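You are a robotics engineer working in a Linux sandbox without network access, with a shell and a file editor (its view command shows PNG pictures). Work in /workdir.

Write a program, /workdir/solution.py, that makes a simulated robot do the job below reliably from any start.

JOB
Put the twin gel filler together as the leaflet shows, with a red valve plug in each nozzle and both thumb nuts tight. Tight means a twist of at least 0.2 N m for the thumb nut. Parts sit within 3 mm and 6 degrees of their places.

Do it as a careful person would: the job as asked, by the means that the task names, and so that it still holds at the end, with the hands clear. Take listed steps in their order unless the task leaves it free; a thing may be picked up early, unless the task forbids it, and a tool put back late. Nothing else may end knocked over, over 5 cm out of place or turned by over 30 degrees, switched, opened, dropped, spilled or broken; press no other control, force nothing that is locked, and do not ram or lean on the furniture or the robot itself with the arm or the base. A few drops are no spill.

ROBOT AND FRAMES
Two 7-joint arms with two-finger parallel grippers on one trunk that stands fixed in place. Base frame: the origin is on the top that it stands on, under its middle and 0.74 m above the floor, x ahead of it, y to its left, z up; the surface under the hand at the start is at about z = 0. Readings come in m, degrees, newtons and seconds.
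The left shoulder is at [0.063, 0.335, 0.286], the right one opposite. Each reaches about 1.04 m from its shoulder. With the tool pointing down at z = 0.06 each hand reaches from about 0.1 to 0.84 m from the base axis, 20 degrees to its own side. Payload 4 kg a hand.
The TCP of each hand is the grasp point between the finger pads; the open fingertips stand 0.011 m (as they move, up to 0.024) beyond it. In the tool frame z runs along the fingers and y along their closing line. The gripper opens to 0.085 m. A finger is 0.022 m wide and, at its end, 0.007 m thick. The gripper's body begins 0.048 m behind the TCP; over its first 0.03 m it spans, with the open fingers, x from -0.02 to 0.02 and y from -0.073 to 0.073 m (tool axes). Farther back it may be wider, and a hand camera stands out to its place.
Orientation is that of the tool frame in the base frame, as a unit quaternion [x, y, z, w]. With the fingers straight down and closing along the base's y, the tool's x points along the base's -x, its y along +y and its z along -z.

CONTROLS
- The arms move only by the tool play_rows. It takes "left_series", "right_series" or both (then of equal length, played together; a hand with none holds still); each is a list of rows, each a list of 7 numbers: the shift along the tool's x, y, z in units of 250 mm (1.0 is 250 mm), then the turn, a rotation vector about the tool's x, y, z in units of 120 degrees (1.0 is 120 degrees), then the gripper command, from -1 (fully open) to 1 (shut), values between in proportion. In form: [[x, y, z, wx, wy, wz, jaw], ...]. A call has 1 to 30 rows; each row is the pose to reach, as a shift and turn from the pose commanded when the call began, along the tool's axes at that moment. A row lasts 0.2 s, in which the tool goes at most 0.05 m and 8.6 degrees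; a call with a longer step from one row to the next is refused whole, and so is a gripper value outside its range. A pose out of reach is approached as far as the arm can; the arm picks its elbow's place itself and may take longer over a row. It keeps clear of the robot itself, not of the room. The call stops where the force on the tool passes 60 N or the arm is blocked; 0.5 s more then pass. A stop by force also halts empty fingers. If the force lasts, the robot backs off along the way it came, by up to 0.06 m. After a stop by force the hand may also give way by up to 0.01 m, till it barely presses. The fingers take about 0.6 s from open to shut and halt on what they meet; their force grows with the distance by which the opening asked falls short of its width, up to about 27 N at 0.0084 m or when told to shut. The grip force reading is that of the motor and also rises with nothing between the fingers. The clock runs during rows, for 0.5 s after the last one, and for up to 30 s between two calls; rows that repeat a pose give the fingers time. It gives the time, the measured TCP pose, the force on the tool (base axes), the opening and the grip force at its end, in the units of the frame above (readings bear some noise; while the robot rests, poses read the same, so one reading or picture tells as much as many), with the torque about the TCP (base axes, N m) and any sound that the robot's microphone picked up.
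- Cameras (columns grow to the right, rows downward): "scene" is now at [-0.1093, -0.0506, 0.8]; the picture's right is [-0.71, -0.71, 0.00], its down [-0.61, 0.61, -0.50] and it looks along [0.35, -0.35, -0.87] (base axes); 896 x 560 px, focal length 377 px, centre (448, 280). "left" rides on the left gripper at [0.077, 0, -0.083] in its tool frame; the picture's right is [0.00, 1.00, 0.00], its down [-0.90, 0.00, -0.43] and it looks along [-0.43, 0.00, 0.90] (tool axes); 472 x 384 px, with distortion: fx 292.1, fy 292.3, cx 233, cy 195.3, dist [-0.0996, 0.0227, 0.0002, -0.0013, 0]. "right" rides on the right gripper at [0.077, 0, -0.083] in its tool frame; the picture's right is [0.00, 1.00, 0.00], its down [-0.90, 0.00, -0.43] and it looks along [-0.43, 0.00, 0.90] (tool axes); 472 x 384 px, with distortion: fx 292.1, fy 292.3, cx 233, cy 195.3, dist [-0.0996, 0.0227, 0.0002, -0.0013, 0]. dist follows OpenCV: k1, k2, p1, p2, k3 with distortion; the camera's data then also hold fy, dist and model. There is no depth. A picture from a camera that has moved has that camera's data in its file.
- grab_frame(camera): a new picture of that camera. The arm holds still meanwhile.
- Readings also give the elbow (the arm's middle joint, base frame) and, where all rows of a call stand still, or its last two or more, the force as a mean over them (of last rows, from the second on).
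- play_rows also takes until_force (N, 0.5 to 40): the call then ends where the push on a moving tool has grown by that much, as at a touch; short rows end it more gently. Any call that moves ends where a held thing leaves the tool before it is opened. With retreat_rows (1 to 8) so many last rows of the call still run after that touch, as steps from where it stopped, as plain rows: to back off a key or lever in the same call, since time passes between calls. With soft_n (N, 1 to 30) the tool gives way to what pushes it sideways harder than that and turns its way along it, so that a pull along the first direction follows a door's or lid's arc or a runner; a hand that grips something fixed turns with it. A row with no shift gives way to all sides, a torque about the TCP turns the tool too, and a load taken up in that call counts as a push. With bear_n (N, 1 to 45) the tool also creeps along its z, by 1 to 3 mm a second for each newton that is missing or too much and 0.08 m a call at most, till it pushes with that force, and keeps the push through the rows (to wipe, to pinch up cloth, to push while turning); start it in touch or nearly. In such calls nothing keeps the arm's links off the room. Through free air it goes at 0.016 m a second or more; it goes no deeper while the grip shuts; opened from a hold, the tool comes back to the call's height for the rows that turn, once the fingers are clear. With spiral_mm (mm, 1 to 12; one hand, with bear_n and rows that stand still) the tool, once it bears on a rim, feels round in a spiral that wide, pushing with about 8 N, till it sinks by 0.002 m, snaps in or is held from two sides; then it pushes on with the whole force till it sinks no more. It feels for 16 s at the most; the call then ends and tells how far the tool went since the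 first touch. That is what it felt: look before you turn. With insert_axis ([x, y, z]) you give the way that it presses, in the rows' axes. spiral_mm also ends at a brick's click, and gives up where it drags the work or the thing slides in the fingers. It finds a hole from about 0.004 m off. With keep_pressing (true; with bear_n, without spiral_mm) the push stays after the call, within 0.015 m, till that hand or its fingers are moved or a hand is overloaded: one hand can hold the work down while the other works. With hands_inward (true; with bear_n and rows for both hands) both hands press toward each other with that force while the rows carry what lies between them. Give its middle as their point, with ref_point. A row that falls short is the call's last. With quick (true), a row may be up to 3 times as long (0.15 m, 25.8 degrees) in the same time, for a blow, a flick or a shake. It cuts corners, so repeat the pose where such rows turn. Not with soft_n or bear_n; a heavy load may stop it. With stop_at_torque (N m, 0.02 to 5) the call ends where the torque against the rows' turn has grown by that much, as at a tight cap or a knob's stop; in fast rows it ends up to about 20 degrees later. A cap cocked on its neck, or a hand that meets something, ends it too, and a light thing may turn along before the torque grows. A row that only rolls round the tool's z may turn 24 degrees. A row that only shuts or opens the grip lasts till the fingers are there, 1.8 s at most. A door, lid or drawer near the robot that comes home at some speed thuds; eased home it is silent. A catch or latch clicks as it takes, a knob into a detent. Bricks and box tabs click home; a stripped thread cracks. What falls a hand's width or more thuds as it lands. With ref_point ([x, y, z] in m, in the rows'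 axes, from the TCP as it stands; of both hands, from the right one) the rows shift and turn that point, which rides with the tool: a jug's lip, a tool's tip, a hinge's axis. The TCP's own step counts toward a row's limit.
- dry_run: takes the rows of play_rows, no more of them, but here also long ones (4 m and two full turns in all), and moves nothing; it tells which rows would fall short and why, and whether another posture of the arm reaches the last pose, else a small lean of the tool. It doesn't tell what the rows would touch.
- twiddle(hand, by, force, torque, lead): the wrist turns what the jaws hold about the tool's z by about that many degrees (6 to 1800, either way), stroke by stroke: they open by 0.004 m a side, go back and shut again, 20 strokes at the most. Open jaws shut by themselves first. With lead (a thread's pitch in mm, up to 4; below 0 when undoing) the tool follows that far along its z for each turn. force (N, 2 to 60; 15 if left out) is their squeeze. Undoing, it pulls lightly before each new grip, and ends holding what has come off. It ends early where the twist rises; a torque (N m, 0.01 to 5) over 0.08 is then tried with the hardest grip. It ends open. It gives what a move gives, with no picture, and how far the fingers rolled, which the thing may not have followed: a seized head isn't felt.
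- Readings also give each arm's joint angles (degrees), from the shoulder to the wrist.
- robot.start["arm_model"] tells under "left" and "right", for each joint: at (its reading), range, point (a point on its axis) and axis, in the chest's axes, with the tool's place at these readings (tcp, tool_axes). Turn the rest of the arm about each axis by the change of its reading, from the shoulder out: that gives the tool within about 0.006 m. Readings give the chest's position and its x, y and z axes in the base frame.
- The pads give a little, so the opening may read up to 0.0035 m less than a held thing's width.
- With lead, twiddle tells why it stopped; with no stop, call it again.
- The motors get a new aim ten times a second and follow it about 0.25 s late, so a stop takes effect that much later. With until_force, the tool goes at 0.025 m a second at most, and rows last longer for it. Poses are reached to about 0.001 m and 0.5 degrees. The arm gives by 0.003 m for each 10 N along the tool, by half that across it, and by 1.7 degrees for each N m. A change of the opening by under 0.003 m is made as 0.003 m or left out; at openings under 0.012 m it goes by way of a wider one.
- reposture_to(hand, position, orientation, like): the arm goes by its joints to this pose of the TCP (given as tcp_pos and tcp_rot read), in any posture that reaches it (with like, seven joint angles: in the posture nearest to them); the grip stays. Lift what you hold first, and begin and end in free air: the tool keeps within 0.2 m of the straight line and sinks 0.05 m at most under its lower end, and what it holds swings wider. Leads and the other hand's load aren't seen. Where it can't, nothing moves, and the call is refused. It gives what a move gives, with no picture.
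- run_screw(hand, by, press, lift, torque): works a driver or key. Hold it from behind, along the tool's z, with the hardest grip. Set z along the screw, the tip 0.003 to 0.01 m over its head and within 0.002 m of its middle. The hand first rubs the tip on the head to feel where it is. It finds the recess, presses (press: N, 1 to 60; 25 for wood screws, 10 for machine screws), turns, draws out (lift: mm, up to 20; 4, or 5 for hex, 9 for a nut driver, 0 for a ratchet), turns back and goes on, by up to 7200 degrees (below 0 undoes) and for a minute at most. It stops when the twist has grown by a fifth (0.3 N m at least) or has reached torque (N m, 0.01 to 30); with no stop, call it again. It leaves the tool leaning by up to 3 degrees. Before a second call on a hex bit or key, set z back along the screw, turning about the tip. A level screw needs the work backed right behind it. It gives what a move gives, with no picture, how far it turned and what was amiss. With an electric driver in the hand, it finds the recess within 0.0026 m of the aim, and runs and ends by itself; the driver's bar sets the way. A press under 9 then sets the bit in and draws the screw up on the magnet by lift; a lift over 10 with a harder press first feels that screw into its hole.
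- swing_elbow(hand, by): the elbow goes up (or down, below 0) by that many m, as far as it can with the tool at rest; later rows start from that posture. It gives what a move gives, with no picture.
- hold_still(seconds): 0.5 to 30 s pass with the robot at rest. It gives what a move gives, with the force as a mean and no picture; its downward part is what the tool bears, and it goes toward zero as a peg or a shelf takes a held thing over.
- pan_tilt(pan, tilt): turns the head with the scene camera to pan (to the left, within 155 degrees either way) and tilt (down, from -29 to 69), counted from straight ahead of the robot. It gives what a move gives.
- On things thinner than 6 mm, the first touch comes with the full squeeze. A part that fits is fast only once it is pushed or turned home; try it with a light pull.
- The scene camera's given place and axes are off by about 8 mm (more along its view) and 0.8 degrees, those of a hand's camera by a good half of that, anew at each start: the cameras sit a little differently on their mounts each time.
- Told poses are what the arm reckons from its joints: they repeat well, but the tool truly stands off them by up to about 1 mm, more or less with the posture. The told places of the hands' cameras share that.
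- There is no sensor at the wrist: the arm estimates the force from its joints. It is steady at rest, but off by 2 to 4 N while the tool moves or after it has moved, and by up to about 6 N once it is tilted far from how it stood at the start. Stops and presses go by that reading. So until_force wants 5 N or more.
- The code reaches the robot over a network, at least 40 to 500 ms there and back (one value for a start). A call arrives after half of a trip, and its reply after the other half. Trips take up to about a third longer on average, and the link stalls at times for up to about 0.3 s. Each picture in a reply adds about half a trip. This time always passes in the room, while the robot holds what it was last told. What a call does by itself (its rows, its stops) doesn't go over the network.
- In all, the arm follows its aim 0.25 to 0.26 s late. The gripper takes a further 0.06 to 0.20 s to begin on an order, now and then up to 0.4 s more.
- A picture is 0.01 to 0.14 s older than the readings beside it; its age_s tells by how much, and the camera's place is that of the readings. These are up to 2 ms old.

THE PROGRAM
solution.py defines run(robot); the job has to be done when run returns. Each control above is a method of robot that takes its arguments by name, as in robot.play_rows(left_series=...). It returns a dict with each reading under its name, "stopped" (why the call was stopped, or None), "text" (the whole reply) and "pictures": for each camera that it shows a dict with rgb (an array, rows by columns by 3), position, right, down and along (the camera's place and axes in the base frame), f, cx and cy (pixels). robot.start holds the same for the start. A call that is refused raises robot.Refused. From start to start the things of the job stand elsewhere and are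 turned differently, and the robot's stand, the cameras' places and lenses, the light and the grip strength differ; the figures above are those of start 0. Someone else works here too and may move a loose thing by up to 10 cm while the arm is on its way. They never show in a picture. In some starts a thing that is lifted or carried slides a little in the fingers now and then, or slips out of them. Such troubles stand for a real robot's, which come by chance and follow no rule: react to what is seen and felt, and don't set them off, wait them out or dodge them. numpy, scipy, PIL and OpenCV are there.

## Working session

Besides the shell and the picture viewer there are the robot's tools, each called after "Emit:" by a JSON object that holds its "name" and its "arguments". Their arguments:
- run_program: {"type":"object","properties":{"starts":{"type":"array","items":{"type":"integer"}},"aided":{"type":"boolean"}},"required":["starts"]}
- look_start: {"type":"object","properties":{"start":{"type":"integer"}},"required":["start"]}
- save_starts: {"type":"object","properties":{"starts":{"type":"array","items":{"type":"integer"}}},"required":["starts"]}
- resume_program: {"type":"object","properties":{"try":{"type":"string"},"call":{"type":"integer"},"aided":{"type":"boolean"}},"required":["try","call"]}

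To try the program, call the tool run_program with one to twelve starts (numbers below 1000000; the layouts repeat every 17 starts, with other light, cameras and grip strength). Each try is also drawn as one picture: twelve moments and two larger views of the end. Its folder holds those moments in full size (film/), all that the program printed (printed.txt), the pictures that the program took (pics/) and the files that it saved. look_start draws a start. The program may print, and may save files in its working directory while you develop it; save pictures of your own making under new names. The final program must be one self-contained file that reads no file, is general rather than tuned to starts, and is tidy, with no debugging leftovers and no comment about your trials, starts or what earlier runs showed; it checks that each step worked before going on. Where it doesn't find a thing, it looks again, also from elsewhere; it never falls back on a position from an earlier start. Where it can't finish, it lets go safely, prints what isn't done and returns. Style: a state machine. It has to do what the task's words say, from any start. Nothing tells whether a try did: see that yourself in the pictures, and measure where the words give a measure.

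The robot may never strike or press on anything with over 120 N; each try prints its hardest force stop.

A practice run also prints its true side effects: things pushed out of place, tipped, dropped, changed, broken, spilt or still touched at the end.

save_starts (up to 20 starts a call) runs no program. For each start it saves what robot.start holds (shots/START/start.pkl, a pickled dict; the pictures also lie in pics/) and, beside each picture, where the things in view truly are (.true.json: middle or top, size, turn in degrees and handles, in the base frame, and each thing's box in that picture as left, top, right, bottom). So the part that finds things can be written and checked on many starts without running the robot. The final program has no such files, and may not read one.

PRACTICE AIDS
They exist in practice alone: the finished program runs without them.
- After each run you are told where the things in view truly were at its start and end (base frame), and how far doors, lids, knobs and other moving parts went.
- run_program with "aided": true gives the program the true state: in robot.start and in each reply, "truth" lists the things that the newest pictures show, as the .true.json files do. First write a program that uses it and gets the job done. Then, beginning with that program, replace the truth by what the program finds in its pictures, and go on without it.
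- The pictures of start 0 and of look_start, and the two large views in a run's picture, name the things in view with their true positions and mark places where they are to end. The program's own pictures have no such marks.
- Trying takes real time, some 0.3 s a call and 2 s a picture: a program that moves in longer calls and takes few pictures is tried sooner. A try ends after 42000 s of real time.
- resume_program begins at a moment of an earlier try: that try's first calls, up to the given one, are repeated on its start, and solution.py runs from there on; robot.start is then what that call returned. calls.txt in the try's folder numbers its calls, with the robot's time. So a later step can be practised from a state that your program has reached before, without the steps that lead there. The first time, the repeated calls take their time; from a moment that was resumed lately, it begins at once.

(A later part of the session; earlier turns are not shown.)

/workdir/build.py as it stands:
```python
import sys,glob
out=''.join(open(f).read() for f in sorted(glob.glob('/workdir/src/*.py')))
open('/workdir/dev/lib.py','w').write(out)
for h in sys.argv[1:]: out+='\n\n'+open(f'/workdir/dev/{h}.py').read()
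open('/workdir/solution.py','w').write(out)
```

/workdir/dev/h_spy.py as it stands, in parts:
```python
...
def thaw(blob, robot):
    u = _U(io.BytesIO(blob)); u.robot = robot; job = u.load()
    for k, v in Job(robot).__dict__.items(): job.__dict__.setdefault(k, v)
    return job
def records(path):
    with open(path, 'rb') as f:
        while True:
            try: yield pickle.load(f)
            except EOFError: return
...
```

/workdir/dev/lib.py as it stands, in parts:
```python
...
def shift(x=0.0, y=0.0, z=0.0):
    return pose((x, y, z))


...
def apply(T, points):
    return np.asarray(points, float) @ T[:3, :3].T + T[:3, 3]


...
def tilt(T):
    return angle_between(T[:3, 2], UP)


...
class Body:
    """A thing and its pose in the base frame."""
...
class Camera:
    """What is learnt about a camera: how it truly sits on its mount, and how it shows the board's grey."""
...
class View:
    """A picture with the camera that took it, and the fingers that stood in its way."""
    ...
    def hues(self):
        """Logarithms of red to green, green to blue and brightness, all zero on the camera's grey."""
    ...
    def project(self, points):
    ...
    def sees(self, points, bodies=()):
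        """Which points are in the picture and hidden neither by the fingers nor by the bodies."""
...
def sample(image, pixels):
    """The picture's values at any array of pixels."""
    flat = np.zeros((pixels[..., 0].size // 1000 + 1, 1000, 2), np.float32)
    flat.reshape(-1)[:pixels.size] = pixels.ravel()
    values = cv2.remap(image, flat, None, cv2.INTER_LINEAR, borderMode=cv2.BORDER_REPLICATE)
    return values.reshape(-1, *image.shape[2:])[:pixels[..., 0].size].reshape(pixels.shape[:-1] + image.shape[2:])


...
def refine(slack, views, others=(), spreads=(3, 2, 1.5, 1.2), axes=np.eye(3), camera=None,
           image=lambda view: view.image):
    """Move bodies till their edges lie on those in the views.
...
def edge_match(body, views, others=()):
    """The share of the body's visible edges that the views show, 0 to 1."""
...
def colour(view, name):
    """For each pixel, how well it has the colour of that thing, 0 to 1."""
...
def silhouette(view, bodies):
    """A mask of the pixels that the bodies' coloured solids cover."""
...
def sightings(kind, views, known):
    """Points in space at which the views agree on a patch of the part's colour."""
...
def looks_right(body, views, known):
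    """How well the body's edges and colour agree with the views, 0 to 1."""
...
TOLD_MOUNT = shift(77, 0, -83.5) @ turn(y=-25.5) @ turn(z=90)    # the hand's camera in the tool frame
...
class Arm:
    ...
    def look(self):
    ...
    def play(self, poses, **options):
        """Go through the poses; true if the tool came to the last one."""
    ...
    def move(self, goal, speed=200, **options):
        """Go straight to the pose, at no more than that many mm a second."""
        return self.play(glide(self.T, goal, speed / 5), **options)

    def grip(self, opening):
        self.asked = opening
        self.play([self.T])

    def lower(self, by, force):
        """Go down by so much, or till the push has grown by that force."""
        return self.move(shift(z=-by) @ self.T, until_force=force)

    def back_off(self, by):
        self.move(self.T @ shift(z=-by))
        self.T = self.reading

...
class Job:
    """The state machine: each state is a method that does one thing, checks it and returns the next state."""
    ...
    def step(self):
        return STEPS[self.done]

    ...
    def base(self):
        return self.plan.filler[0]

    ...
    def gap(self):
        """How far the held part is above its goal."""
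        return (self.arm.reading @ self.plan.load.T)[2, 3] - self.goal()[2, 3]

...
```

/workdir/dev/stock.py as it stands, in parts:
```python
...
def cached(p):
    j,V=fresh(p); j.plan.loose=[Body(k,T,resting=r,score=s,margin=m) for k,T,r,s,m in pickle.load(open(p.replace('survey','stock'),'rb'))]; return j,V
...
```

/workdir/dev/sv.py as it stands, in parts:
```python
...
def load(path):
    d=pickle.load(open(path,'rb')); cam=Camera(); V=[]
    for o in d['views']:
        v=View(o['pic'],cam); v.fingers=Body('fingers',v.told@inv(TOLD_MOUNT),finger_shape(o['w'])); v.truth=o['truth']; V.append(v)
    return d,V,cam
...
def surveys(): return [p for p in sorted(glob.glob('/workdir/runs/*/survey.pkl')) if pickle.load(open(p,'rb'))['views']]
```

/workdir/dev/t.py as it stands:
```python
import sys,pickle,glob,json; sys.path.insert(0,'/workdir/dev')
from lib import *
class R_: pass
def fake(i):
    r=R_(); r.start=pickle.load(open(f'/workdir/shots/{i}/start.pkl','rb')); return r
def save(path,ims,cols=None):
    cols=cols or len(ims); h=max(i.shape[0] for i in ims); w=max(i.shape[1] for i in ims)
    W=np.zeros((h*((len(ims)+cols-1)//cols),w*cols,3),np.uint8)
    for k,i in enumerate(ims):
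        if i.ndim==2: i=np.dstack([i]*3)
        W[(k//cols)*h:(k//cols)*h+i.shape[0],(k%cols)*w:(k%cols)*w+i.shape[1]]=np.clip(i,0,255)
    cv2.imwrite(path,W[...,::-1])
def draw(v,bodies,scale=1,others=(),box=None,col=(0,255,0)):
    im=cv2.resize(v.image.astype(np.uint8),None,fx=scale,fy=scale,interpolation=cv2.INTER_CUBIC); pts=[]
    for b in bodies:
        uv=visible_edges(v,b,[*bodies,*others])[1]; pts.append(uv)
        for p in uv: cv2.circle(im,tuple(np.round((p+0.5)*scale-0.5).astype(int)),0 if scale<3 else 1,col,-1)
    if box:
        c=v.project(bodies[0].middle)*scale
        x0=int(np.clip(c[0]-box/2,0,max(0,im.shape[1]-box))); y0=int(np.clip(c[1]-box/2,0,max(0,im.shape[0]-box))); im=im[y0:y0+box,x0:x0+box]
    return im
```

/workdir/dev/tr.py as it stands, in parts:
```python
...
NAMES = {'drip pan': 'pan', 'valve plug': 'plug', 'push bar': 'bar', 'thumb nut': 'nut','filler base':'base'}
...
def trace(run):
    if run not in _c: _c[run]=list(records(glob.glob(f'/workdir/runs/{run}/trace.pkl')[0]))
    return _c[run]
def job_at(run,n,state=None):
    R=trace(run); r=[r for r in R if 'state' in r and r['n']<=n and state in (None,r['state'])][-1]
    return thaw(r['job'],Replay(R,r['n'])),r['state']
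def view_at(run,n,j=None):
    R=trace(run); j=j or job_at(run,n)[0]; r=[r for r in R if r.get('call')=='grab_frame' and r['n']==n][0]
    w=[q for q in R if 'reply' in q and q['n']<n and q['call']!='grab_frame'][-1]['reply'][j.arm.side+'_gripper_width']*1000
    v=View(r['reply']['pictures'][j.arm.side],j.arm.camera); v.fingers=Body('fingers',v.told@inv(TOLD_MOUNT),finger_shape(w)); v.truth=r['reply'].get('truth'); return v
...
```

View /tmp/a.png

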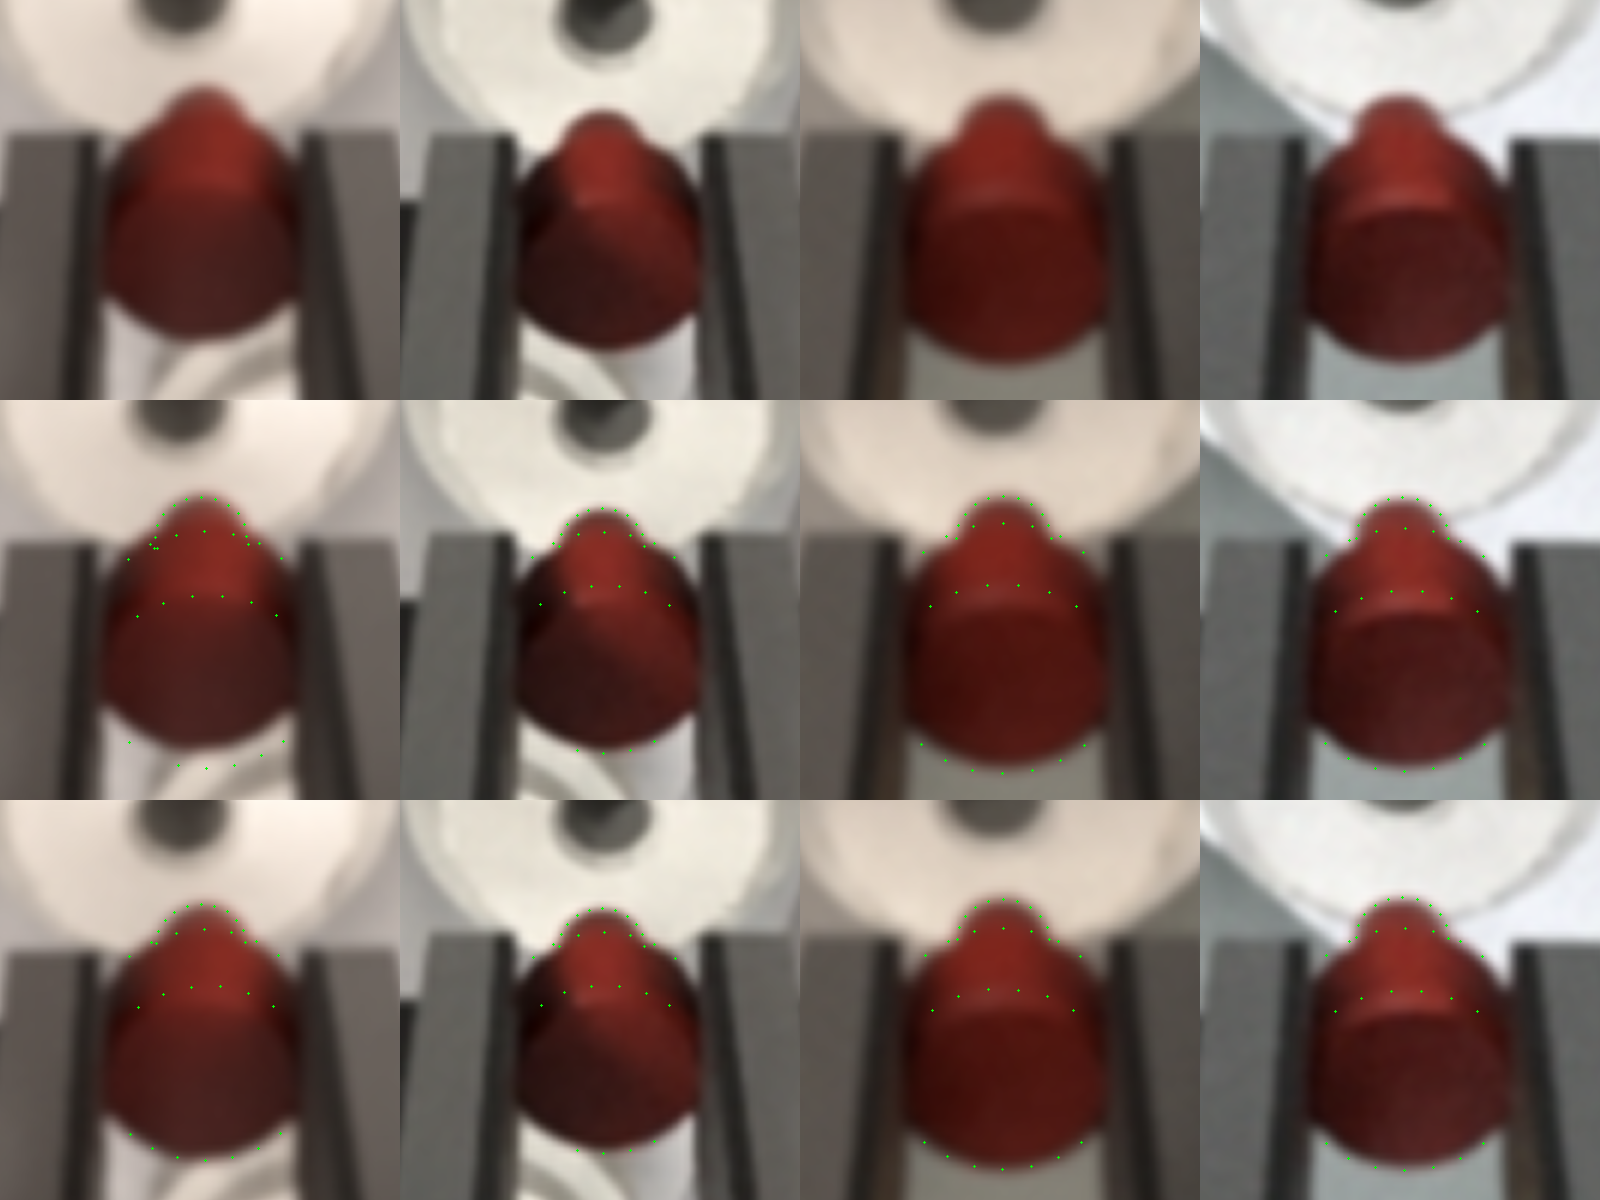

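```bash
cd /workdir/dev && cat > a2.py <<'E'
from tr import *
def heldstats(run):
    R=trace(run); first=None; prev=None
    for k,r in enumerate(R):
        if 'state' in r:
            j=thaw(r['job'],None); st=r['state']
            if st=='carry' and prev=='pick': first=j.plan.load.T; print(f"\n{r['n']} {j.step.kind:8s} L{j.task.grasp.lean}",end=' ')
            prev=st
        elif r.get('call')=='grab_frame' and st in('carry','line_up','insert'):
            T=View(r['reply']['pictures'][j.arm.side],Camera()).told@inv(TOLD_MOUNT); sh=j.plan.load.shape
            c=np.array([0,0,sh.height/2]); exp=apply(first,c)
            ts=[t for t in r['reply']['truth'] if NAMES.get(t['name'],t['name'])==j.step.kind]
            nj=thaw([q for q in R[k:] if 'state' in q][0]['job'],None)
            if ts and nj.plan.load:
                t=min(ts,key=lambda t:norm(apply(inv(T),1000*np.array(t['centre']))-exp)); tr=apply(inv(T),1000*np.array(t['centre']))
                print(f"| true{tr-exp}t{t['tilt']} fit{apply(nj.plan.load.T,c)-exp}t{tilt(T@nj.plan.load.T):.0f}",end=' ')
        elif 'reply' in r and r['reply'].get('stopped') and 'held' in r['reply']['stopped']: print('DROP',r['n'],end=' ')
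for run in sys.argv[1:]: print('\n#',run,end=''); heldstats(run)
E
python3 a2.py 017_start1 017_start4 017_start11 017_start16 | cut -c1-150
```

```text
# 017_start1
35 pan      L0 | true[ 1.1 -1.  -0.4]t1 fit[ 1.  -0.5 -0.5]t1 | true[ 1.7 -1.1 -0.4]t1 fit[ 1.  -0.7 -0.8]t0 
52 nozzle plate L0 | true[ 0.2 -0.9  0.3]t0 fit[ 0.1 -0.3  0.5]t0 | true[ 0.7 -1.3  0.8]t0 fit[ 0.  -0.3  0.5]t0 | true[ 0.9 -1.   0.6]t1 fit[ 0.1 -0.
71 nozzle   L5 | true[0.  1.1 0.2]t0 fit[-0.5 -0.3  0.9]t2 | true[0.1 0.7 0.9]t2 fit[-1.4 -0.3  1.7]t1 
88 nozzle   L10 | true[-0.1 -0.2  0.4]t0 fit[-4.3 -0.1  3.9]t3 | true[ 0.2 -0.4  0.3]t3 fit[-4.2 -0.1  3.9]t0 
105 plug     L0 | true[ 2.  -0.4  0.3]t2 fit[-1.   0.1  3.9]t2 | true[ 1.3 -0.1  0.4]t2 fit[-1.  -0.   3.9]t1 
141 plug     L0 | true[-0.3  0.1  2.1]t29 fit[ 2.  -0.1  0.1]t0 | true[-0.2 -0.3  3.1]t29 fit[ 2.2 -0.  -0.1]t0 DROP 149 
164 plug     L0 | true[0.5 1.2 2.9]t7 fit[-0.2 -0.3 -0.9]t28 
211 plug     L0 | true[-0.   0.  -0.2]t2 fit[-2.4  0.2  3.8]t3 | true[ 0.4 -0.1  0.4]t3 fit[-2.4  0.2  3.8]t1 
# 017_start4
28 pan      L0 | true[-2.  -0.5  1. ]t0 fit[-0.5 -0.3  0.2]t1 | true[-2.  -1.   0.5]t1 fit[-0.4 -0.3  0.1]t0 
45 nozzle plate L0 | true[-0.7 -0.6 -0.1]t0 fit[0.2 0.2 0.1]t1 | true[-0.1 -0.4  1.2]t0 fit[0.1 0.2 0.1]t1 | true[-0.6 -1.   0.1]t0 fit[0.2 0.2 0.1]t0
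64 nozzle   L15 | true[-1.1 -0.7 -0.3]t0 fit[-0.4  0.1 -0. ]t0 | true[-0.4 -0.8  0.1]t0 fit[ 0.   0.2 -0.2]t1 | true[-0.1 -0.1 -0.8]t1 fit[ 0.   0.3 -
98 nozzle   L0 | true[-0.4 -1.2  0. ]t0 fit[-1.   0.1  0.7]t2 | true[-0.2 -0.8 -0.6]t2 fit[-1.9  0.   1.3]t1 
115 nozzle   L20 | true[0.4 0.9 0.5]t0 fit[-0.8  0.1  0.2]t1 | true[-0.3  0.5  0.2]t1 fit[-0.8  0.1  0.3]t0 | true[-0.2 -0.1 -0.2]t1 fit[-0.9  0.2  0.
149 nozzle   L0 | true[ 1.3  0.1 -0.4]t1 fit[-0.7  0.   0.8]t2 | true[ 1.3 -0.1  0.4]t2 fit[-1.5  0.2  1.6]t0 
166 plug     L0 | true[ 0.1 -1.2 -0.2]t1 fit[-2.3  0.1  3.6]t2 | true[-0.2 -1.6 -0.2]t2 fit[-2.2  0.   3.5]t1 
190 plug     L5 | true[-0.5 -1.   0.2]t1 fit[-2.8 -0.1  3.6]t2 | true[-0.  -0.9  0.3]t2 fit[-3.  -0.1  3.7]t2 
331 barrel   L0 | true[ 2.1 -0.1 -0.3]t0 fit[ 0.5  0.1 -0. ]t0 | true[ 2.  -0.2 -0.2]t0 fit[ 0.6  0.1 -0.1]t0 
348 barrel   L5 | true[-0.5 -1.1  0.5]t1 fit[-0.3  0.2 -0.1]t0 | true[-0.8 -1.   0.4]t0 fit[-0.4  0.2  0. ]t0 
365 piston   L0 | true[ 1.2 -0.6  0.1]t0 fit[ 0.3  0.1 -0. ]t1 | true[ 1.1 -0.2  0.3]t1 fit[ 0.6  0.2 -0. ]t1 
401 piston   L5 | true[ 0.4  0.2 -0.6]t6 fit[-0.5  0.2 -0.3]t7 | true[ 0.6 -0.7 -0.5]t1 fit[-0.4  0.2 -0.8]t0 | true[ 0.7  0.3 -1.4]t1 fit[-0.3  0.1 -
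456 piston   L0 | true[-0.9 -0.9  0.3]t0 fit[0.5 0.1 0.1]t1 | true[-0.2 -0.5  0.4]t1 fit[0.6 0.2 0.2]t0 | true[-0.6 -0.6  0.3]t0 fit[0.4 0.2 0.1]t1 | 
493 piston   L0 | true[ 0.1 -0.8 -0.2]t0 fit[ 0.5 -0.  -0. ]t1 | true[ 0.2 -0.6 -0.1]t1 fit[ 0.9 -0.  -0.1]t1 | true[ 0.2 -1.2  0.3]t1 fit[ 1.  -0.1 -
# 017_start11
27 pan      L0 | true[-2.1  0.6 -1. ]t0 fit[ 0.1  0.4 -0.5]t2 | true[-2.1  0.3 -0.7]t2 fit[-0.3  0.5 -0.6]t1 
44 nozzle plate L0 | true[-1.9 -0.6 -0.1]t0 fit[-0.2  0.4 -0.7]t0 | true[-1.7  0.5  0. ]t0 fit[-0.2  0.4 -0.8]t0 | true[-2.  -0.6 -0.2]t0 fit[-0.2  0.
63 nozzle   L5 | true[-1.1 -0.3  0.5]t0 fit[-0.6  0.3  0.8]t1 | true[-1.8 -0.8  0.1]t2 fit[-1.6  0.3  1.7]t1 
80 nozzle   L25 | true[-0.4 -0.6  1.3]t1 fit[-0.   0.3  0.7]t2 | true[-1.1 -1.   0.8]t1 fit[-0.2  0.4  1. ]t0 
97 plug     L0 | true[-1.  -1.2 -0.4]t2 fit[-0.2  0.1  0.2]t3 | true[-0.7 -0.2 -0.6]t3 fit[-0.2  0.   0.3]t0 
121 plug     L0 | true[-0.7 -1.5  0.2]t1 fit[-0.1  0.1  0.2]t3 | true[-0.2 -1.2 -0. ]t3 fit[-0.1  0.1  0.4]t1 
145 barrel   L0 DROP 146 
160 barrel   L0 | true[ 1.8 -0.6 -0.4]t180 fit[ 0.3  0.3 -0.2]t0 | true[ 1.2 -0.4 -0. ]t180 fit[ 0.2  0.6 -0.1]t0 
177 barrel   L10 | true[-0.5  0.3 -0.1]t1 fit[ 0.4  0.5 -0.4]t1 | true[-0.9  0.8  0.4]t0 fit[ 0.3  0.6 -0.4]t0 
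194 piston   L0 | true[-0.7 -0.8 -0.2]t0 fit[-0.3  0.2 -0.4]t1 | true[-0.9 -1.3 -0.2]t1 fit[ 0.   0.2 -0.6]t0 
230 piston   L25 | true[ 1.6 -0.1  0.1]t0 fit[0.5 0.4 0.2]t1 | true[ 1.7 -0.1  0.4]t1 fit[0.5 0.4 0.4]t0 | true[ 2.1 -0.5  0.4]t1 fit[0.5 0.3 0.5]t0 |
281 piston   L0 | true[-0.7 -0.3 -0.7]t0 fit[ 0.2  0.1 -0.4]t1 | true[-1.1 -1.1 -1.2]t1 fit[ 0.3  0.1 -0.7]t0 | true[-1.4 -0.  -0.9]t0 fit[ 0.4  0.4 -
319 piston   L0 | true[-1.1  0.6 -0.4]t0 fit[ 0.4  0.2 -0.3]t1 | true[-0.9  0.5 -0.6]t1 fit[ 0.7  0.2 -0.6]t1 | true[-1.4  0.7 -0.2]t0 fit[ 0.4  0.3 -
# 017_start16
35 pan      L0 | true[-1.9 -0.1  0.2]t1 fit[-0.3 -0.1 -0.6]t0 | true[-2.1 -0.2  0.3]t1 fit[-0.1 -0.2 -0.8]t0 
52 nozzle plate L0 | true[-0.7  0.1  0.3]t0 fit[-0.3  0.2 -0.1]t0 | true[-0.8  0.2  0.5]t0 fit[-0.3  0.2 -0.1]t0 | true[-0.8 -0.1  0.1]t0 fit[-0.3  0.
87 nozzle   L0 | true[-0.4 -0.1  0.7]t2 fit[-0.5  0.2  0.3]t3 | true[-0.8 -0.6  0.9]t1 fit[-2.3  0.3  1.7]t2 
104 nozzle   L15 | true[ 0.9 -0.   0.3]t0 fit[-0.6  0.2  0.6]t1 | true[ 0.8 -0.5 -0.3]t1 fit[-0.4  0.1  0.6]t1 
121 plug     L0 | true[ 1.4 -1.  -0.6]t2 fit[ 0.  -0.1  0.5]t3 | true[ 1.7 -1.  -0.5]t4 fit[-0.1 -0.   0.8]t0 
145 plug     L0 | true[-1.4 -0.   0.1]t1 fit[-0.8  0.3  0.3]t3 | true[-0.9 -0.2 -0.7]t3 fit[-0.9  0.3  0.6]t0 
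169 barrel   L0 | true[-1.4  0.1 -0.5]t1 fit[-0.2 -0.  -0.5]t1 | true[-1.   0.3 -0.3]t0 fit[ 0.1 -0.  -0.9]t0 
186 barrel   L0 | true[ 0.2  0.9 -0.2]t0 fit[-0.   0.2 -0.7]t0 | true[-0.1  0.3  0.2]t0 fit[ 0.3  0.2 -0.9]t0 
203 piston   L0 | true[-0.7  0.6 -0.3]t0 fit[ 0.6  0.2 -0.1]t1 | true[0.1 0.6 0.4]t1 fit[ 0.8  0.3 -0.2]t0 
239 piston   L10 | true[-0.  -0.6 -0.4]t0 fit[ 0.   0.1 -0.4]t1 | true[-0.4 -0.8 -0.9]t1 fit[ 0.1  0.1 -0.6]t0 | true[-0.6 -1.2 -0.3]t1 fit[ 0.2  0.1 
289 piston   L0 | true[-0.3  0.6 -0.5]t0 fit[ 0.2  0.1 -0.3]t1 | true[-1.   0.8  0.3]t1 fit[ 0.4  0.2 -0.4]t1 | true[-1.1  0.6  0.1]t1 fit[ 0.5  0.2 -
```

```bash
cd /workdir/dev && cat > a3.py <<'E'
from tr import *
run='017_start4'
for r in trace(run):
    if r.get('state') in('choose','search') and 213<=r['n']<=324:
        j=thaw(r['job'],None); print(r['n'],r['state'],j.setbacks,j.sought,[(b.middle,round(b.score,2),round(tilt(b.T)),b.resting,b in j.inspected) for b in j.plan.loose if b.kind=='barrel'])
ns=[r['n'] for r in trace(run) if r.get('call')=='grab_frame' and 213<=r['n']<=246]
save('/tmp/a.png',[view_at(run,n).image for n in ns[:12]],4); print(ns)
E
python3 a3.py; python3 tr.py 017_start16 64 82 | cut -c1-170
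```

```text
213 choose 0 [ 549.4 -196.3   25. ] [(array([ 305.9, -357.2,   28. ]), np.float64(0.34), 0, True, False), (array([295.4,   4.5,  28. ]), np.float64(0.33), 0, True, False)]
213 search 1 [ 305.9 -357.2   28. ] [(array([295.4,   4.5,  28. ]), np.float64(0.33), 0, True, False)]
226 choose 1 [ 305.9 -357.2   28. ] [(array([295.4,   4.5,  28. ]), np.float64(0.33), 0, True, False), (array([ 304.3, -353.5,   28. ]), np.float64(0.29), 0, True, False)]
226 search 2 [295.4   4.5  28. ] [(array([ 304.3, -353.5,   28. ]), np.float64(0.29), 0, True, False)]
233 choose 2 [295.4   4.5  28. ] [(array([ 304.3, -353.5,   28. ]), np.float64(0.29), 0, True, False), (array([296.2,   4.5,  28. ]), np.float64(0.35), 0, True, True)]
233 search 3 [ 304.3 -353.5   28. ] [(array([296.2,   4.5,  28. ]), np.float64(0.35), 0, True, True)]
246 choose 3 [ 304.3 -353.5   28. ] [(array([296.2,   4.5,  28. ]), np.float64(0.35), 0, True, True), (array([ 304.7, -353.7,   28. ]), np.float64(0.3), 0, True, False)]
246 search 4 [ 304.7 -353.7   28. ] [(array([296.2,   4.5,  28. ]), np.float64(0.35), 0, True, True)]
259 choose 4 [ 304.7 -353.7   28. ] [(array([296.2,   4.5,  28. ]), np.float64(0.35), 0, True, True), (array([ 304.2, -355. ,   28. ]), np.float64(0.33), 0, True, False)]
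259 search 5 [ 304.2 -355.    28. ] [(array([296.2,   4.5,  28. ]), np.float64(0.35), 0, True, True)]
272 choose 5 [ 304.2 -355.    28. ] [(array([296.2,   4.5,  28. ]), np.float64(0.35), 0, True, True), (array([ 304.4, -354.1,   28. ]), np.float64(0.33), 0, True, False)]
272 search 6 [ 304.4 -354.1   28. ] [(array([296.2,   4.5,  28. ]), np.float64(0.35), 0, True, True)]
304 choose 6 [ 304.4 -354.1   28. ] [(array([296.2,   4.5,  28. ]), np.float64(0.35), 0, True, True), (array([ 305.6, -357.4,   28. ]), np.float64(0.31), 0, True, False)]
304 search 7 [ 305.6 -357.4   28. ] [(array([296.2,   4.5,  28. ]), np.float64(0.35), 0, True, True)]
317 choose 7 [ 305.6 -357.4   28. ] [(array([296.2,   4.5,  28. ]), np.float64(0.35), 0, True, True), (array([ 304.4, -353.5,   28. ]), np.float64(0.29), 0, True, False)]
317 search 8 [ 304.4 -353.5   28. ] [(array([296.2,   4.5,  28. ]), np.float64(0.35), 0, True, True)]
324 choose 8 [ 304.4 -353.5   28. ] [(array([296.2,   4.5,  28. ]), np.float64(0.35), 0, True, True), (array([ 304.8, -353.3,   28.4]), np.float64(0.32), 3, False, True)]
[216, 218, 220, 222, 224, 226, 229, 231, 233, 236, 238, 240, 242, 244, 246]
  64 150.4 play  [  0.3   0.7 236.9] w58.5 F[-0.1 -0.2  1.3]  
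== 64 choose nozzle 
== 64 pick nozzle lean 0 at [256.6 -69.2  20.3] tilt 0 final True
  65 152.8 play  [  0.2   0.7 236.5] w58.5 F[-0.1 -0.2  1.5]  
  66 156.7 play  [371.5 -26.3 111.6] w58.5 F[0.6 0.6 1.2]  
  67 look [370.1 -26.7 111.8] nozzle[372.5 -26.4  13. ]t0 nozzle[390.  105.9  13. ]t0
  68 158.7 play  [371.8 -26.5  58.7] w58.5 F[ 0.6 -0.1  2.3]  
  69 160.3 play {'until_force': 9} [371.5 -26.4  41.1] w58.5 F[-0.5  0.4  1.4]  
  70 162.0 play  [371.7 -26.4  41.3] w0.0 F[-0.5  0.2  1.5]  
  71 163.7 play  [371.6 -26.5  41.3] w57.7 F[-0.5  0.2  1.5]  
  72 165.1 play  [372.  -26.2 111. ] w57.7 F[ 0.7 -0.7  1. ]  
== 72 search nozzle 
  73 166.4 play  [371.8 -26.5 111.4] w39.5 F[ 0.6 -1.1  1.3]  
  74 167.7 play  [371.6 -26.8 153.1] w39.5 F[ 0.4 -0.9  0.6]  
  75 170.8 play  [345.7 -32.  149. ] w39.5 F[-0.4 -1.   2.1]  
  76 look [345.  -32.6 149.3] nozzle[429.6  56.4   6. ]t56 nozzle[390.  105.9  13. ]t0
  77 174.6 play  [375.3 -52.2 150.4] w39.5 F[ 1.4 -1.   1. ]  
  78 look [374.1 -52.3 150.5] nozzle[429.6  56.4   6. ]t56 nozzle[390.  105.9  13. ]t0
  79 178.3 play  [397.8 -25.3 150. ] w39.5 F[-0.7 -0.7  0.6]  
  80 look [397.  -25.5 149.9] nozzle[429.6  56.4   6. ]t56 nozzle[390.  105.9  13. ]t0
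== 80 choose nozzle 
== 80 pick nozzle lean 0 at [157.5 -87.4  14.1] tilt 55 final True
  81 183.8 play  [397.8 -25.1 150. ] w57.7 F[-0.6 -0.6  0.7]  
  82 188.1 play  [454.4 -19.6  63.9] w57.7 F[-3.  -0.1  4. ]  
```

View /tmp/a.png

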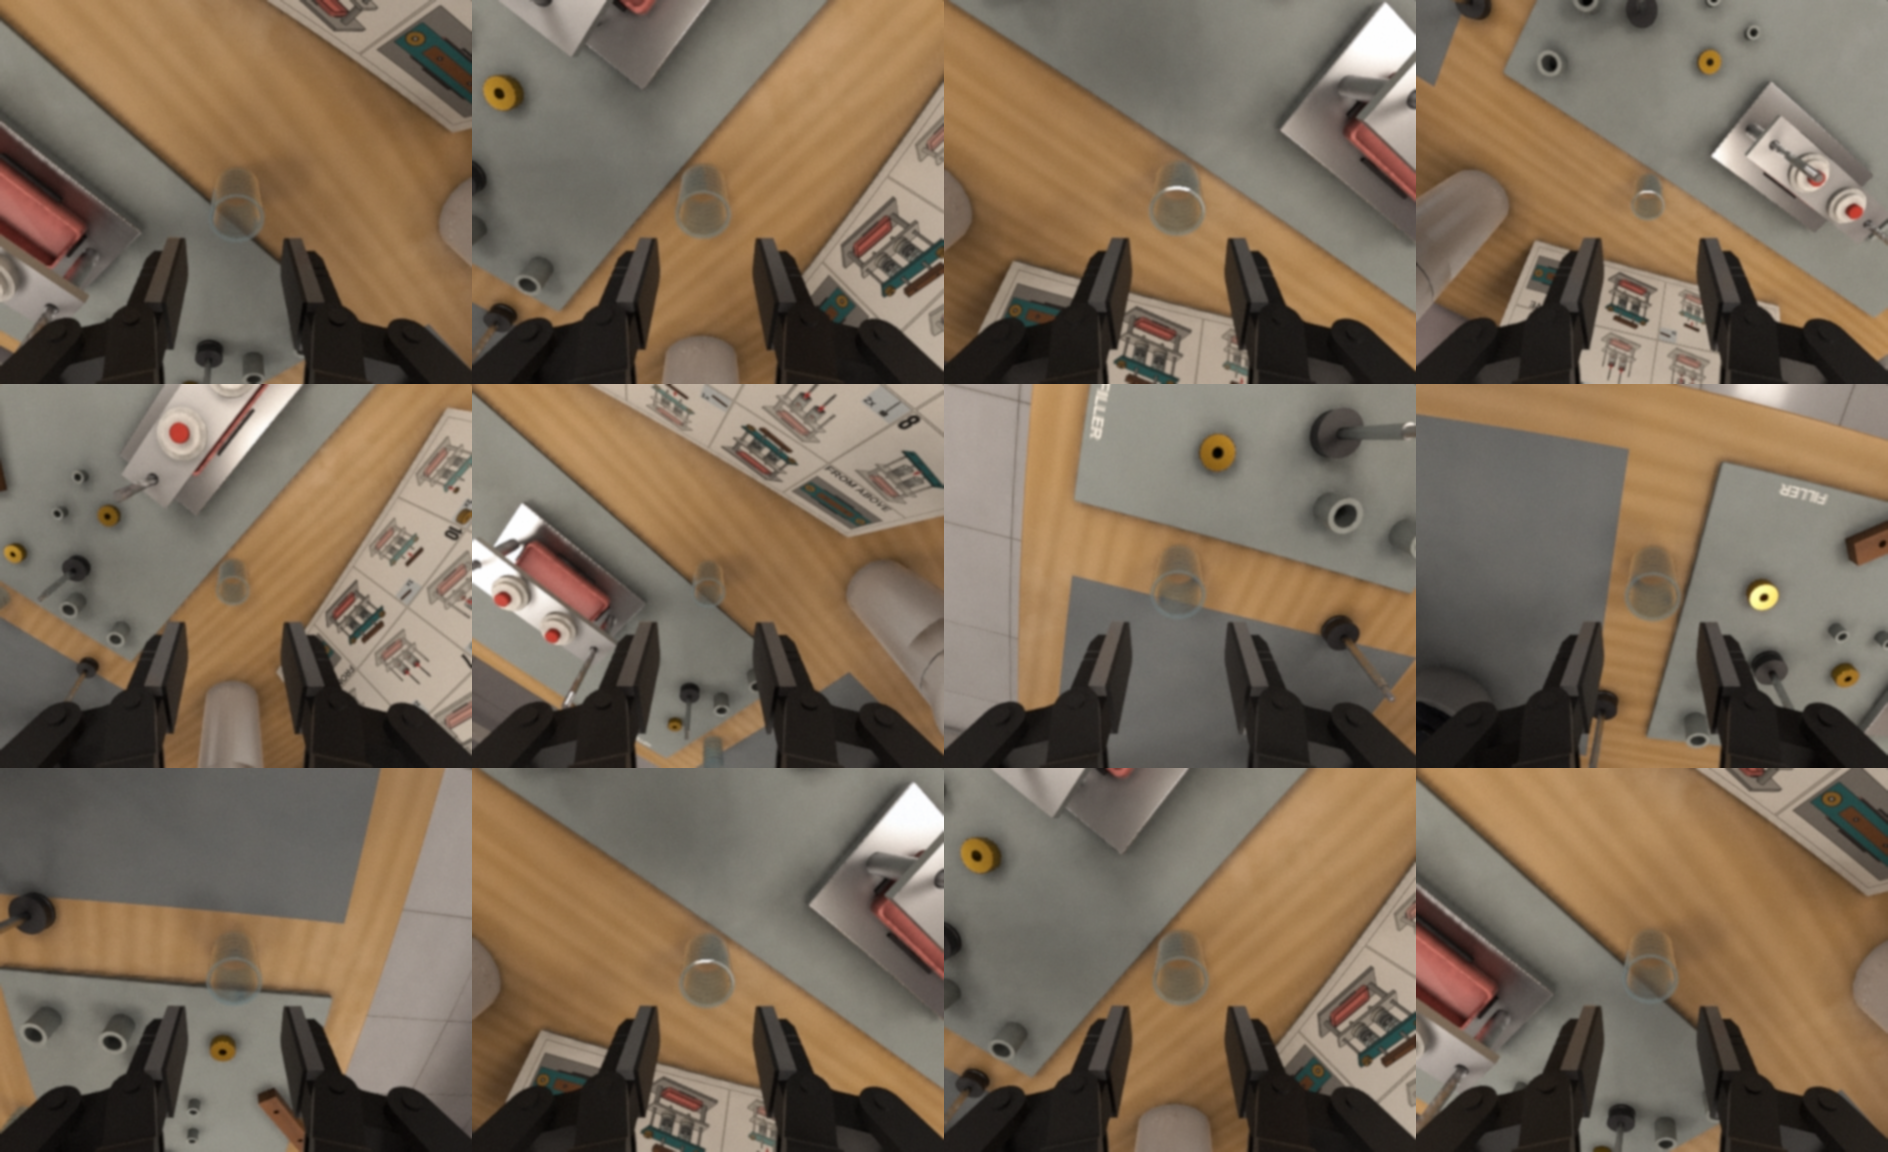

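```bash
cd /workdir/dev && cat > a4.py <<'E'
from stock import *
import matplotlib; matplotlib.use('Agg')
E
python3 a4.py 2>&1 | tail -1; cat > a4.py <<'E'
from stock import *
def tint(view,k=61):
    h=view.hues; small=cv2.resize(np.clip(h*100+128,0,255).astype(np.uint8),None,fx=.5,fy=.5,interpolation=cv2.INTER_AREA)
    return h-(cv2.resize(cv2.medianBlur(small,k),h.shape[1::-1]).astype(np.float32)-128)/100
rows=[]; ims=[]
for p in surveys():
    j,V=cached(p)
    for b in j.plan.loose:
        if b.kind!='barrel': continue
        vals=[];ab=[];best=None
        for v in V:
            core=apply(b.T,b.shape.core)
            if v.sees(core,set(j.plan.things)-{b}).mean()>.9:
                m=cv2.erode(silhouette(v,[b]),np.ones((5,5)))>0; t=tint(v); vals.append(t[m]); ab.append(v.hues[m]); best=v
        if vals:
            a=np.vstack(vals); c=np.vstack(ab); np.set_printoptions(precision=2)
            print(int(p[-13:-11])%17,round(b.T[2,3]),round(b.score,2),'rel',np.percentile(a,25,axis=0),np.percentile(a,75,axis=0),'abs',np.percentile(c,25,axis=0),np.percentile(c,75,axis=0))
E
python3 a4.py
```

```text
ModuleNotFoundError: No module named 'matplotlib'
14 0 0.5 rel [-0.05 -0.04 -0.29] [-0.01  0.02 -0.13] abs [ 0.06  0.11 -0.37] [ 0.09  0.16 -0.25]
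14 0 0.46 rel [-0.16 -0.15 -0.13] [ 0.02  0.03 -0.01] abs [-0.03 -0.02 -0.36] [ 0.06  0.09 -0.26]
2 8 0.61 rel [-0.1  -0.05 -0.33] [-0.08 -0.03 -0.17] abs [-0.1  -0.05 -0.34] [-0.08 -0.04 -0.21]
2 8 0.5 rel [-0.09 -0.04 -0.27] [-0.01 -0.   -0.1 ] abs [-0.09 -0.04 -0.27] [-0.01 -0.   -0.12]
3 8 0.5 rel [-0.09 -0.04 -0.28] [-0.07 -0.03 -0.15] abs [-0.09 -0.04 -0.42] [-0.07 -0.03 -0.2 ]
3 8 0.44 rel [-0.09 -0.04 -0.23] [-0.03 -0.01 -0.09] abs [-0.09 -0.04 -0.28] [-0.03 -0.01 -0.12]
5 0 0.49 rel [-0.04 -0.04 -0.3 ] [-0.01  0.03 -0.13] abs [ 0.07  0.11 -0.31] [ 0.1   0.16 -0.2 ]
5 8 0.44 rel [-0.12 -0.02 -0.33] [-0.02  0.06 -0.24] abs [-0.04  0.02 -0.42] [ 0.04  0.1  -0.33]
7 8 0.48 rel [-0.08 -0.04 -0.26] [-0.01  0.02 -0.13] abs [-0.07 -0.03 -0.26] [ 0.04  0.09 -0.15]
7 8 0.45 rel [-0.14 -0.05 -0.23] [-0.06  0.01 -0.13] abs [-0.06 -0.02 -0.37] [ 0.06  0.12 -0.28]
9 8 0.52 rel [-0.11 -0.05 -0.28] [-0.06 -0.04 -0.16] abs [-0.11 -0.05 -0.3 ] [-0.07 -0.04 -0.18]
9 8 0.47 rel [-0.13 -0.04 -0.24] [-0.03  0.05 -0.13] abs [-0.09 -0.04 -0.31] [ 0.04  0.1  -0.21]
10 8 0.56 rel [-0.09 -0.05 -0.29] [-0.06 -0.03 -0.17] abs [-0.09 -0.05 -0.36] [-0.07 -0.04 -0.2 ]
10 0 0.46 rel [-0.04 -0.   -0.13] [ 0.08  0.13 -0.03] abs [-0.01 -0.01 -0.4 ] [ 0.1   0.13 -0.32]
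13 8 0.48 rel [-0.12 -0.06 -0.21] [-0.06 -0.02 -0.12] abs [-0.09 -0.05 -0.36] [ 0.03  0.07 -0.24]
13 8 0.41 rel [-0.22 -0.26 -0.18] [-0.09 -0.13 -0.04] abs [ 0.    0.01 -0.41] [ 0.13  0.16 -0.27]
0 8 0.4 rel [-0.11 -0.05 -0.32] [-0.07 -0.03 -0.16] abs [-0.1  -0.05 -0.27] [-0.07 -0.03 -0.14]
0 0 0.39 rel [-0.09  0.   -0.35] [-0.01  0.09 -0.24] abs [ 0.03  0.08 -0.43] [ 0.1   0.17 -0.33]
8 8 0.41 rel [-0.1  -0.05 -0.26] [-0.07 -0.03 -0.15] abs [-0.1  -0.05 -0.34] [-0.07 -0.04 -0.23]
8 0 0.39 rel [-0.06 -0.03 -0.14] [ 0.05  0.09 -0.01] abs [ 0.02  0.05 -0.42] [ 0.09  0.12 -0.33]
12 8 0.49 rel [-0.11 -0.05 -0.3 ] [-0.06 -0.03 -0.16] abs [-0.11 -0.05 -0.29] [-0.07 -0.03 -0.14]
12 0 0.48 rel [-0.06 -0.03 -0.25] [-0.01  0.05 -0.1 ] abs [ 0.03  0.07 -0.38] [ 0.09  0.15 -0.22]
15 20 0.43 rel [-0.07 -0.05 -0.07] [-0.    0.01  0.15] abs [-0.07 -0.05 -0.13] [0.   0.01 0.07]
15 0 0.36 rel [-0.04 -0.01 -0.24] [-0.    0.04 -0.11] abs [ 0.07  0.11 -0.33] [ 0.1   0.15 -0.24]
1 0 0.51 rel [-0.06 -0.03 -0.28] [-0.01  0.06 -0.13] abs [ 0.05  0.09 -0.45] [ 0.1   0.16 -0.3 ]
1 8 0.45 rel [-0.07 -0.03 -0.26] [-0.03 -0.01 -0.14] abs [-0.07 -0.03 -0.29] [-0.03 -0.01 -0.15]
4 0 0.44 rel [-0.12 -0.09 -0.36] [-0.09 -0.04 -0.24] abs [ 0.07  0.12 -0.36] [ 0.1   0.18 -0.25]
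4 0 0.39 rel [-0.05 -0.   -0.21] [ 0.08  0.11 -0.1 ] abs [-0.02 -0.   -0.39] [ 0.09  0.12 -0.22]
6 8 0.46 rel [-0.12 -0.06 -0.22] [-0.06 -0.02 -0.11] abs [-0.08 -0.04 -0.36] [ 0.04  0.08 -0.26]
6 0 0.35 rel [-0.07 -0.01 -0.12] [ 0.06  0.09 -0.01] abs [-0.02 -0.01 -0.39] [ 0.08  0.1  -0.32]
11 8 0.48 rel [-0.08 -0.04 -0.25] [-0.04 -0.02 -0.13] abs [-0.09 -0.04 -0.3 ] [-0.05 -0.02 -0.17]
11 0 0.32 rel [-0.08 -0.06 -0.27] [-0.04 -0.   -0.16] abs [ 0.07  0.11 -0.32] [ 0.1   0.16 -0.22]
16 8 0.46 rel [-0.11 -0.04 -0.3 ] [-0.07 -0.03 -0.15] abs [-0.1  -0.04 -0.3 ] [-0.07 -0.03 -0.18]
16 8 0.44 rel [-0.14 -0.04 -0.34] [-0.05  0.01 -0.18] abs [-0.1  -0.04 -0.39] [ 0.03  0.08 -0.23]
```

```bash
cd /workdir/dev && cat > a5.py <<'E'
from tr import *
run='017_start4'
j,_=job_at(run,213,'search'); V=[view_at(run,n,j) for n in (216,218,220)]
K=j.plan.things
print(sightings('barrel',V,K))
b=Body('barrel',shift(304.3,-353.5,0)); refine({b:(3,3,0,0,0,0)},V,K); print(b.T[:3,3],[round(edge_match(b,[v],K),2) for v in V],looks_right(b,V,K))
for v in V: print(sample(colour(v,'barrel'),v.project(apply(b.T,b.shape.core))).mean(), np.percentile(v.hues[silhouette(v,[b])>0],[25,75],axis=0).round(2).tolist())
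def crop(v,im):
    c=v.project(b.middle).astype(int); return cv2.resize(im[c[1]-50:c[1]+50,c[0]-50:c[0]+50],None,fx=5,fy=5,interpolation=cv2.INTER_CUBIC)
save('/tmp/a.png',[draw(v,[b],5,box=500) for v in V]+[crop(v,255*colour(v,'barrel')) for v in V],3)
E
python3 a5.py
```

```text
[array([ 301.2, -361.3,   48. ]), array([  92.7, -342.4,    9. ]), array([ 115.6, -333.6,   24. ])]
[ 304.7 -355.2    0. ] [np.float64(0.55), np.float64(0.53), np.float64(0.62)] 0.3772060750336359
0.51268864 [[0.07, 0.07, -0.46], [0.18, 0.21, -0.3]]
0.6345024 [[0.09, 0.11, -0.35], [0.16, 0.2, -0.21]]
0.5266813 [[0.08, 0.1, -0.28], [0.16, 0.19, -0.15]]
```

View /tmp/a.png

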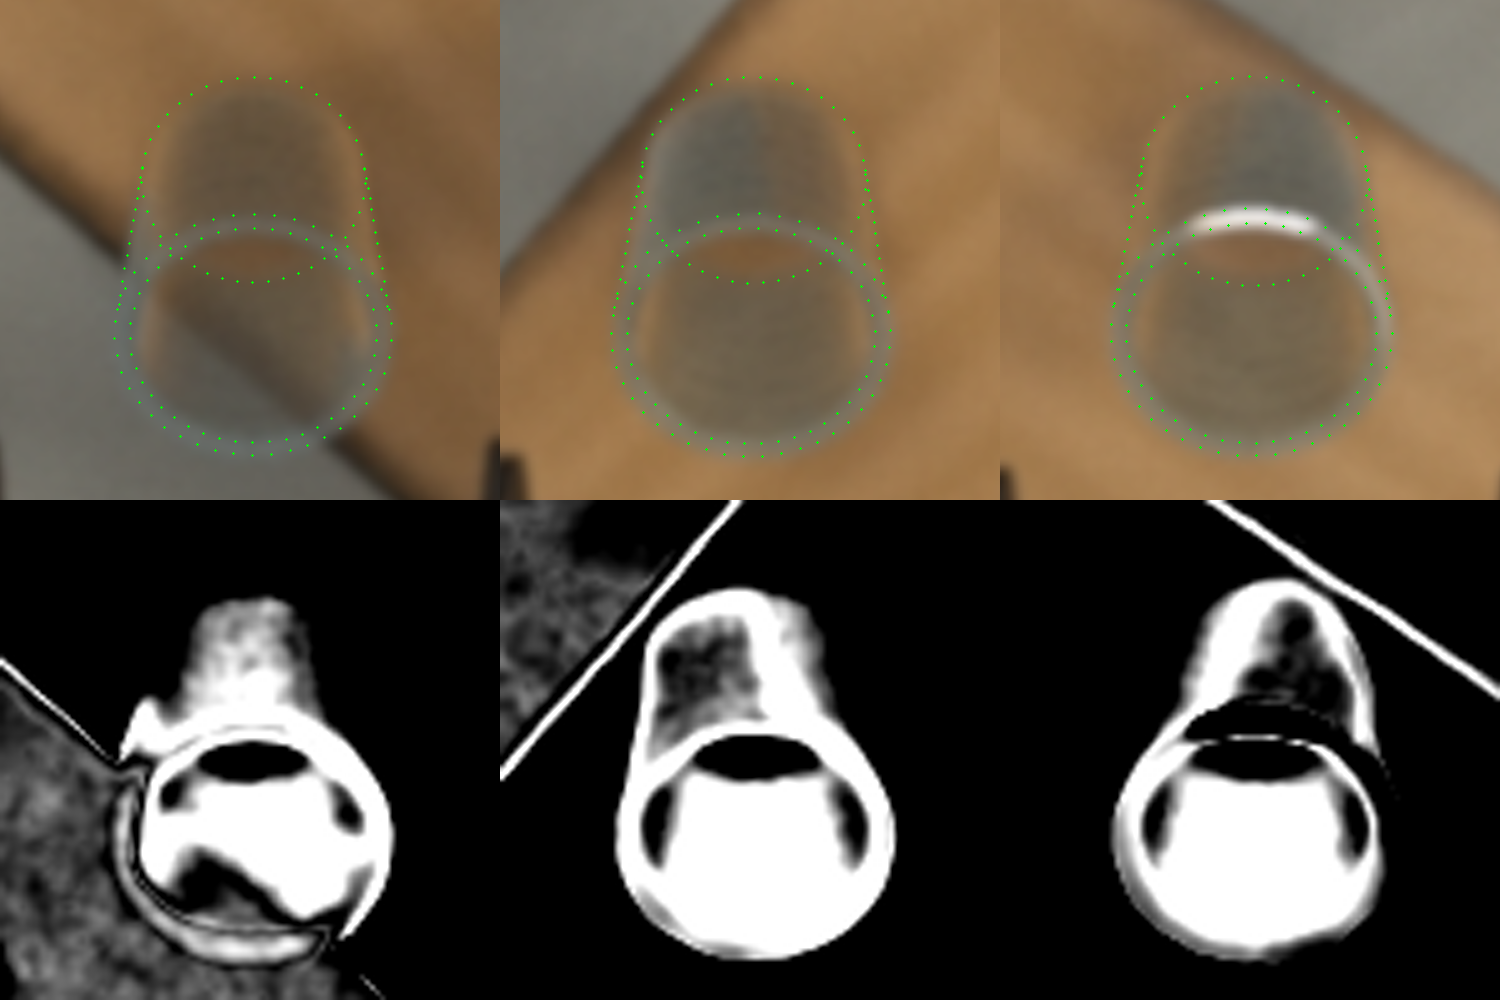

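```bash
cd /workdir && cat > dev/h_x.py <<'E'
def _insert(self):
    arm = self.arm
    def show(tag):
        arm.look(); r = [q for q in records('trace.pkl') if q.get('call') == 'grab_frame'][-1]['reply']
        print(tag, round(self.gap(), 1), arm.force, round(arm.opening, 1), [(np.round(apply(inv(self.base.T), 1000 * np.array(t['centre'])), 1).tolist(), t['tilt']) for t in r['truth'] if 'plug' in t['name'] and t['centre'][2] > 0.06])
    arm.lower(self.gap() + 4, 7); show('touch')
    arm.move(shift(z=-2) @ arm.T); show('settle')
    t = arm.reply['time']
    arm.play([arm.T] * 2, bear_n=45, spiral_mm=4, insert_axis=(-arm.T[2, :3]).tolist())
    print(arm.reply['stopped'], arm.reply['time'] - t, {k: v for k, v in arm.reply.items() if not k.startswith(('left', 'right', 'chest', 'text', 'truth', 'pictures', 'head'))}, arm.reply['text'][-300:])
    show('spiral')
    arm.grip(24); arm.back_off(40); show('free')
Job.insert = _insert
E
python3 build.py h_spy h_x; echo '[["017_start1",110],["017_start11",102]]' > dev/resume.json
```

```text
(no output)
```

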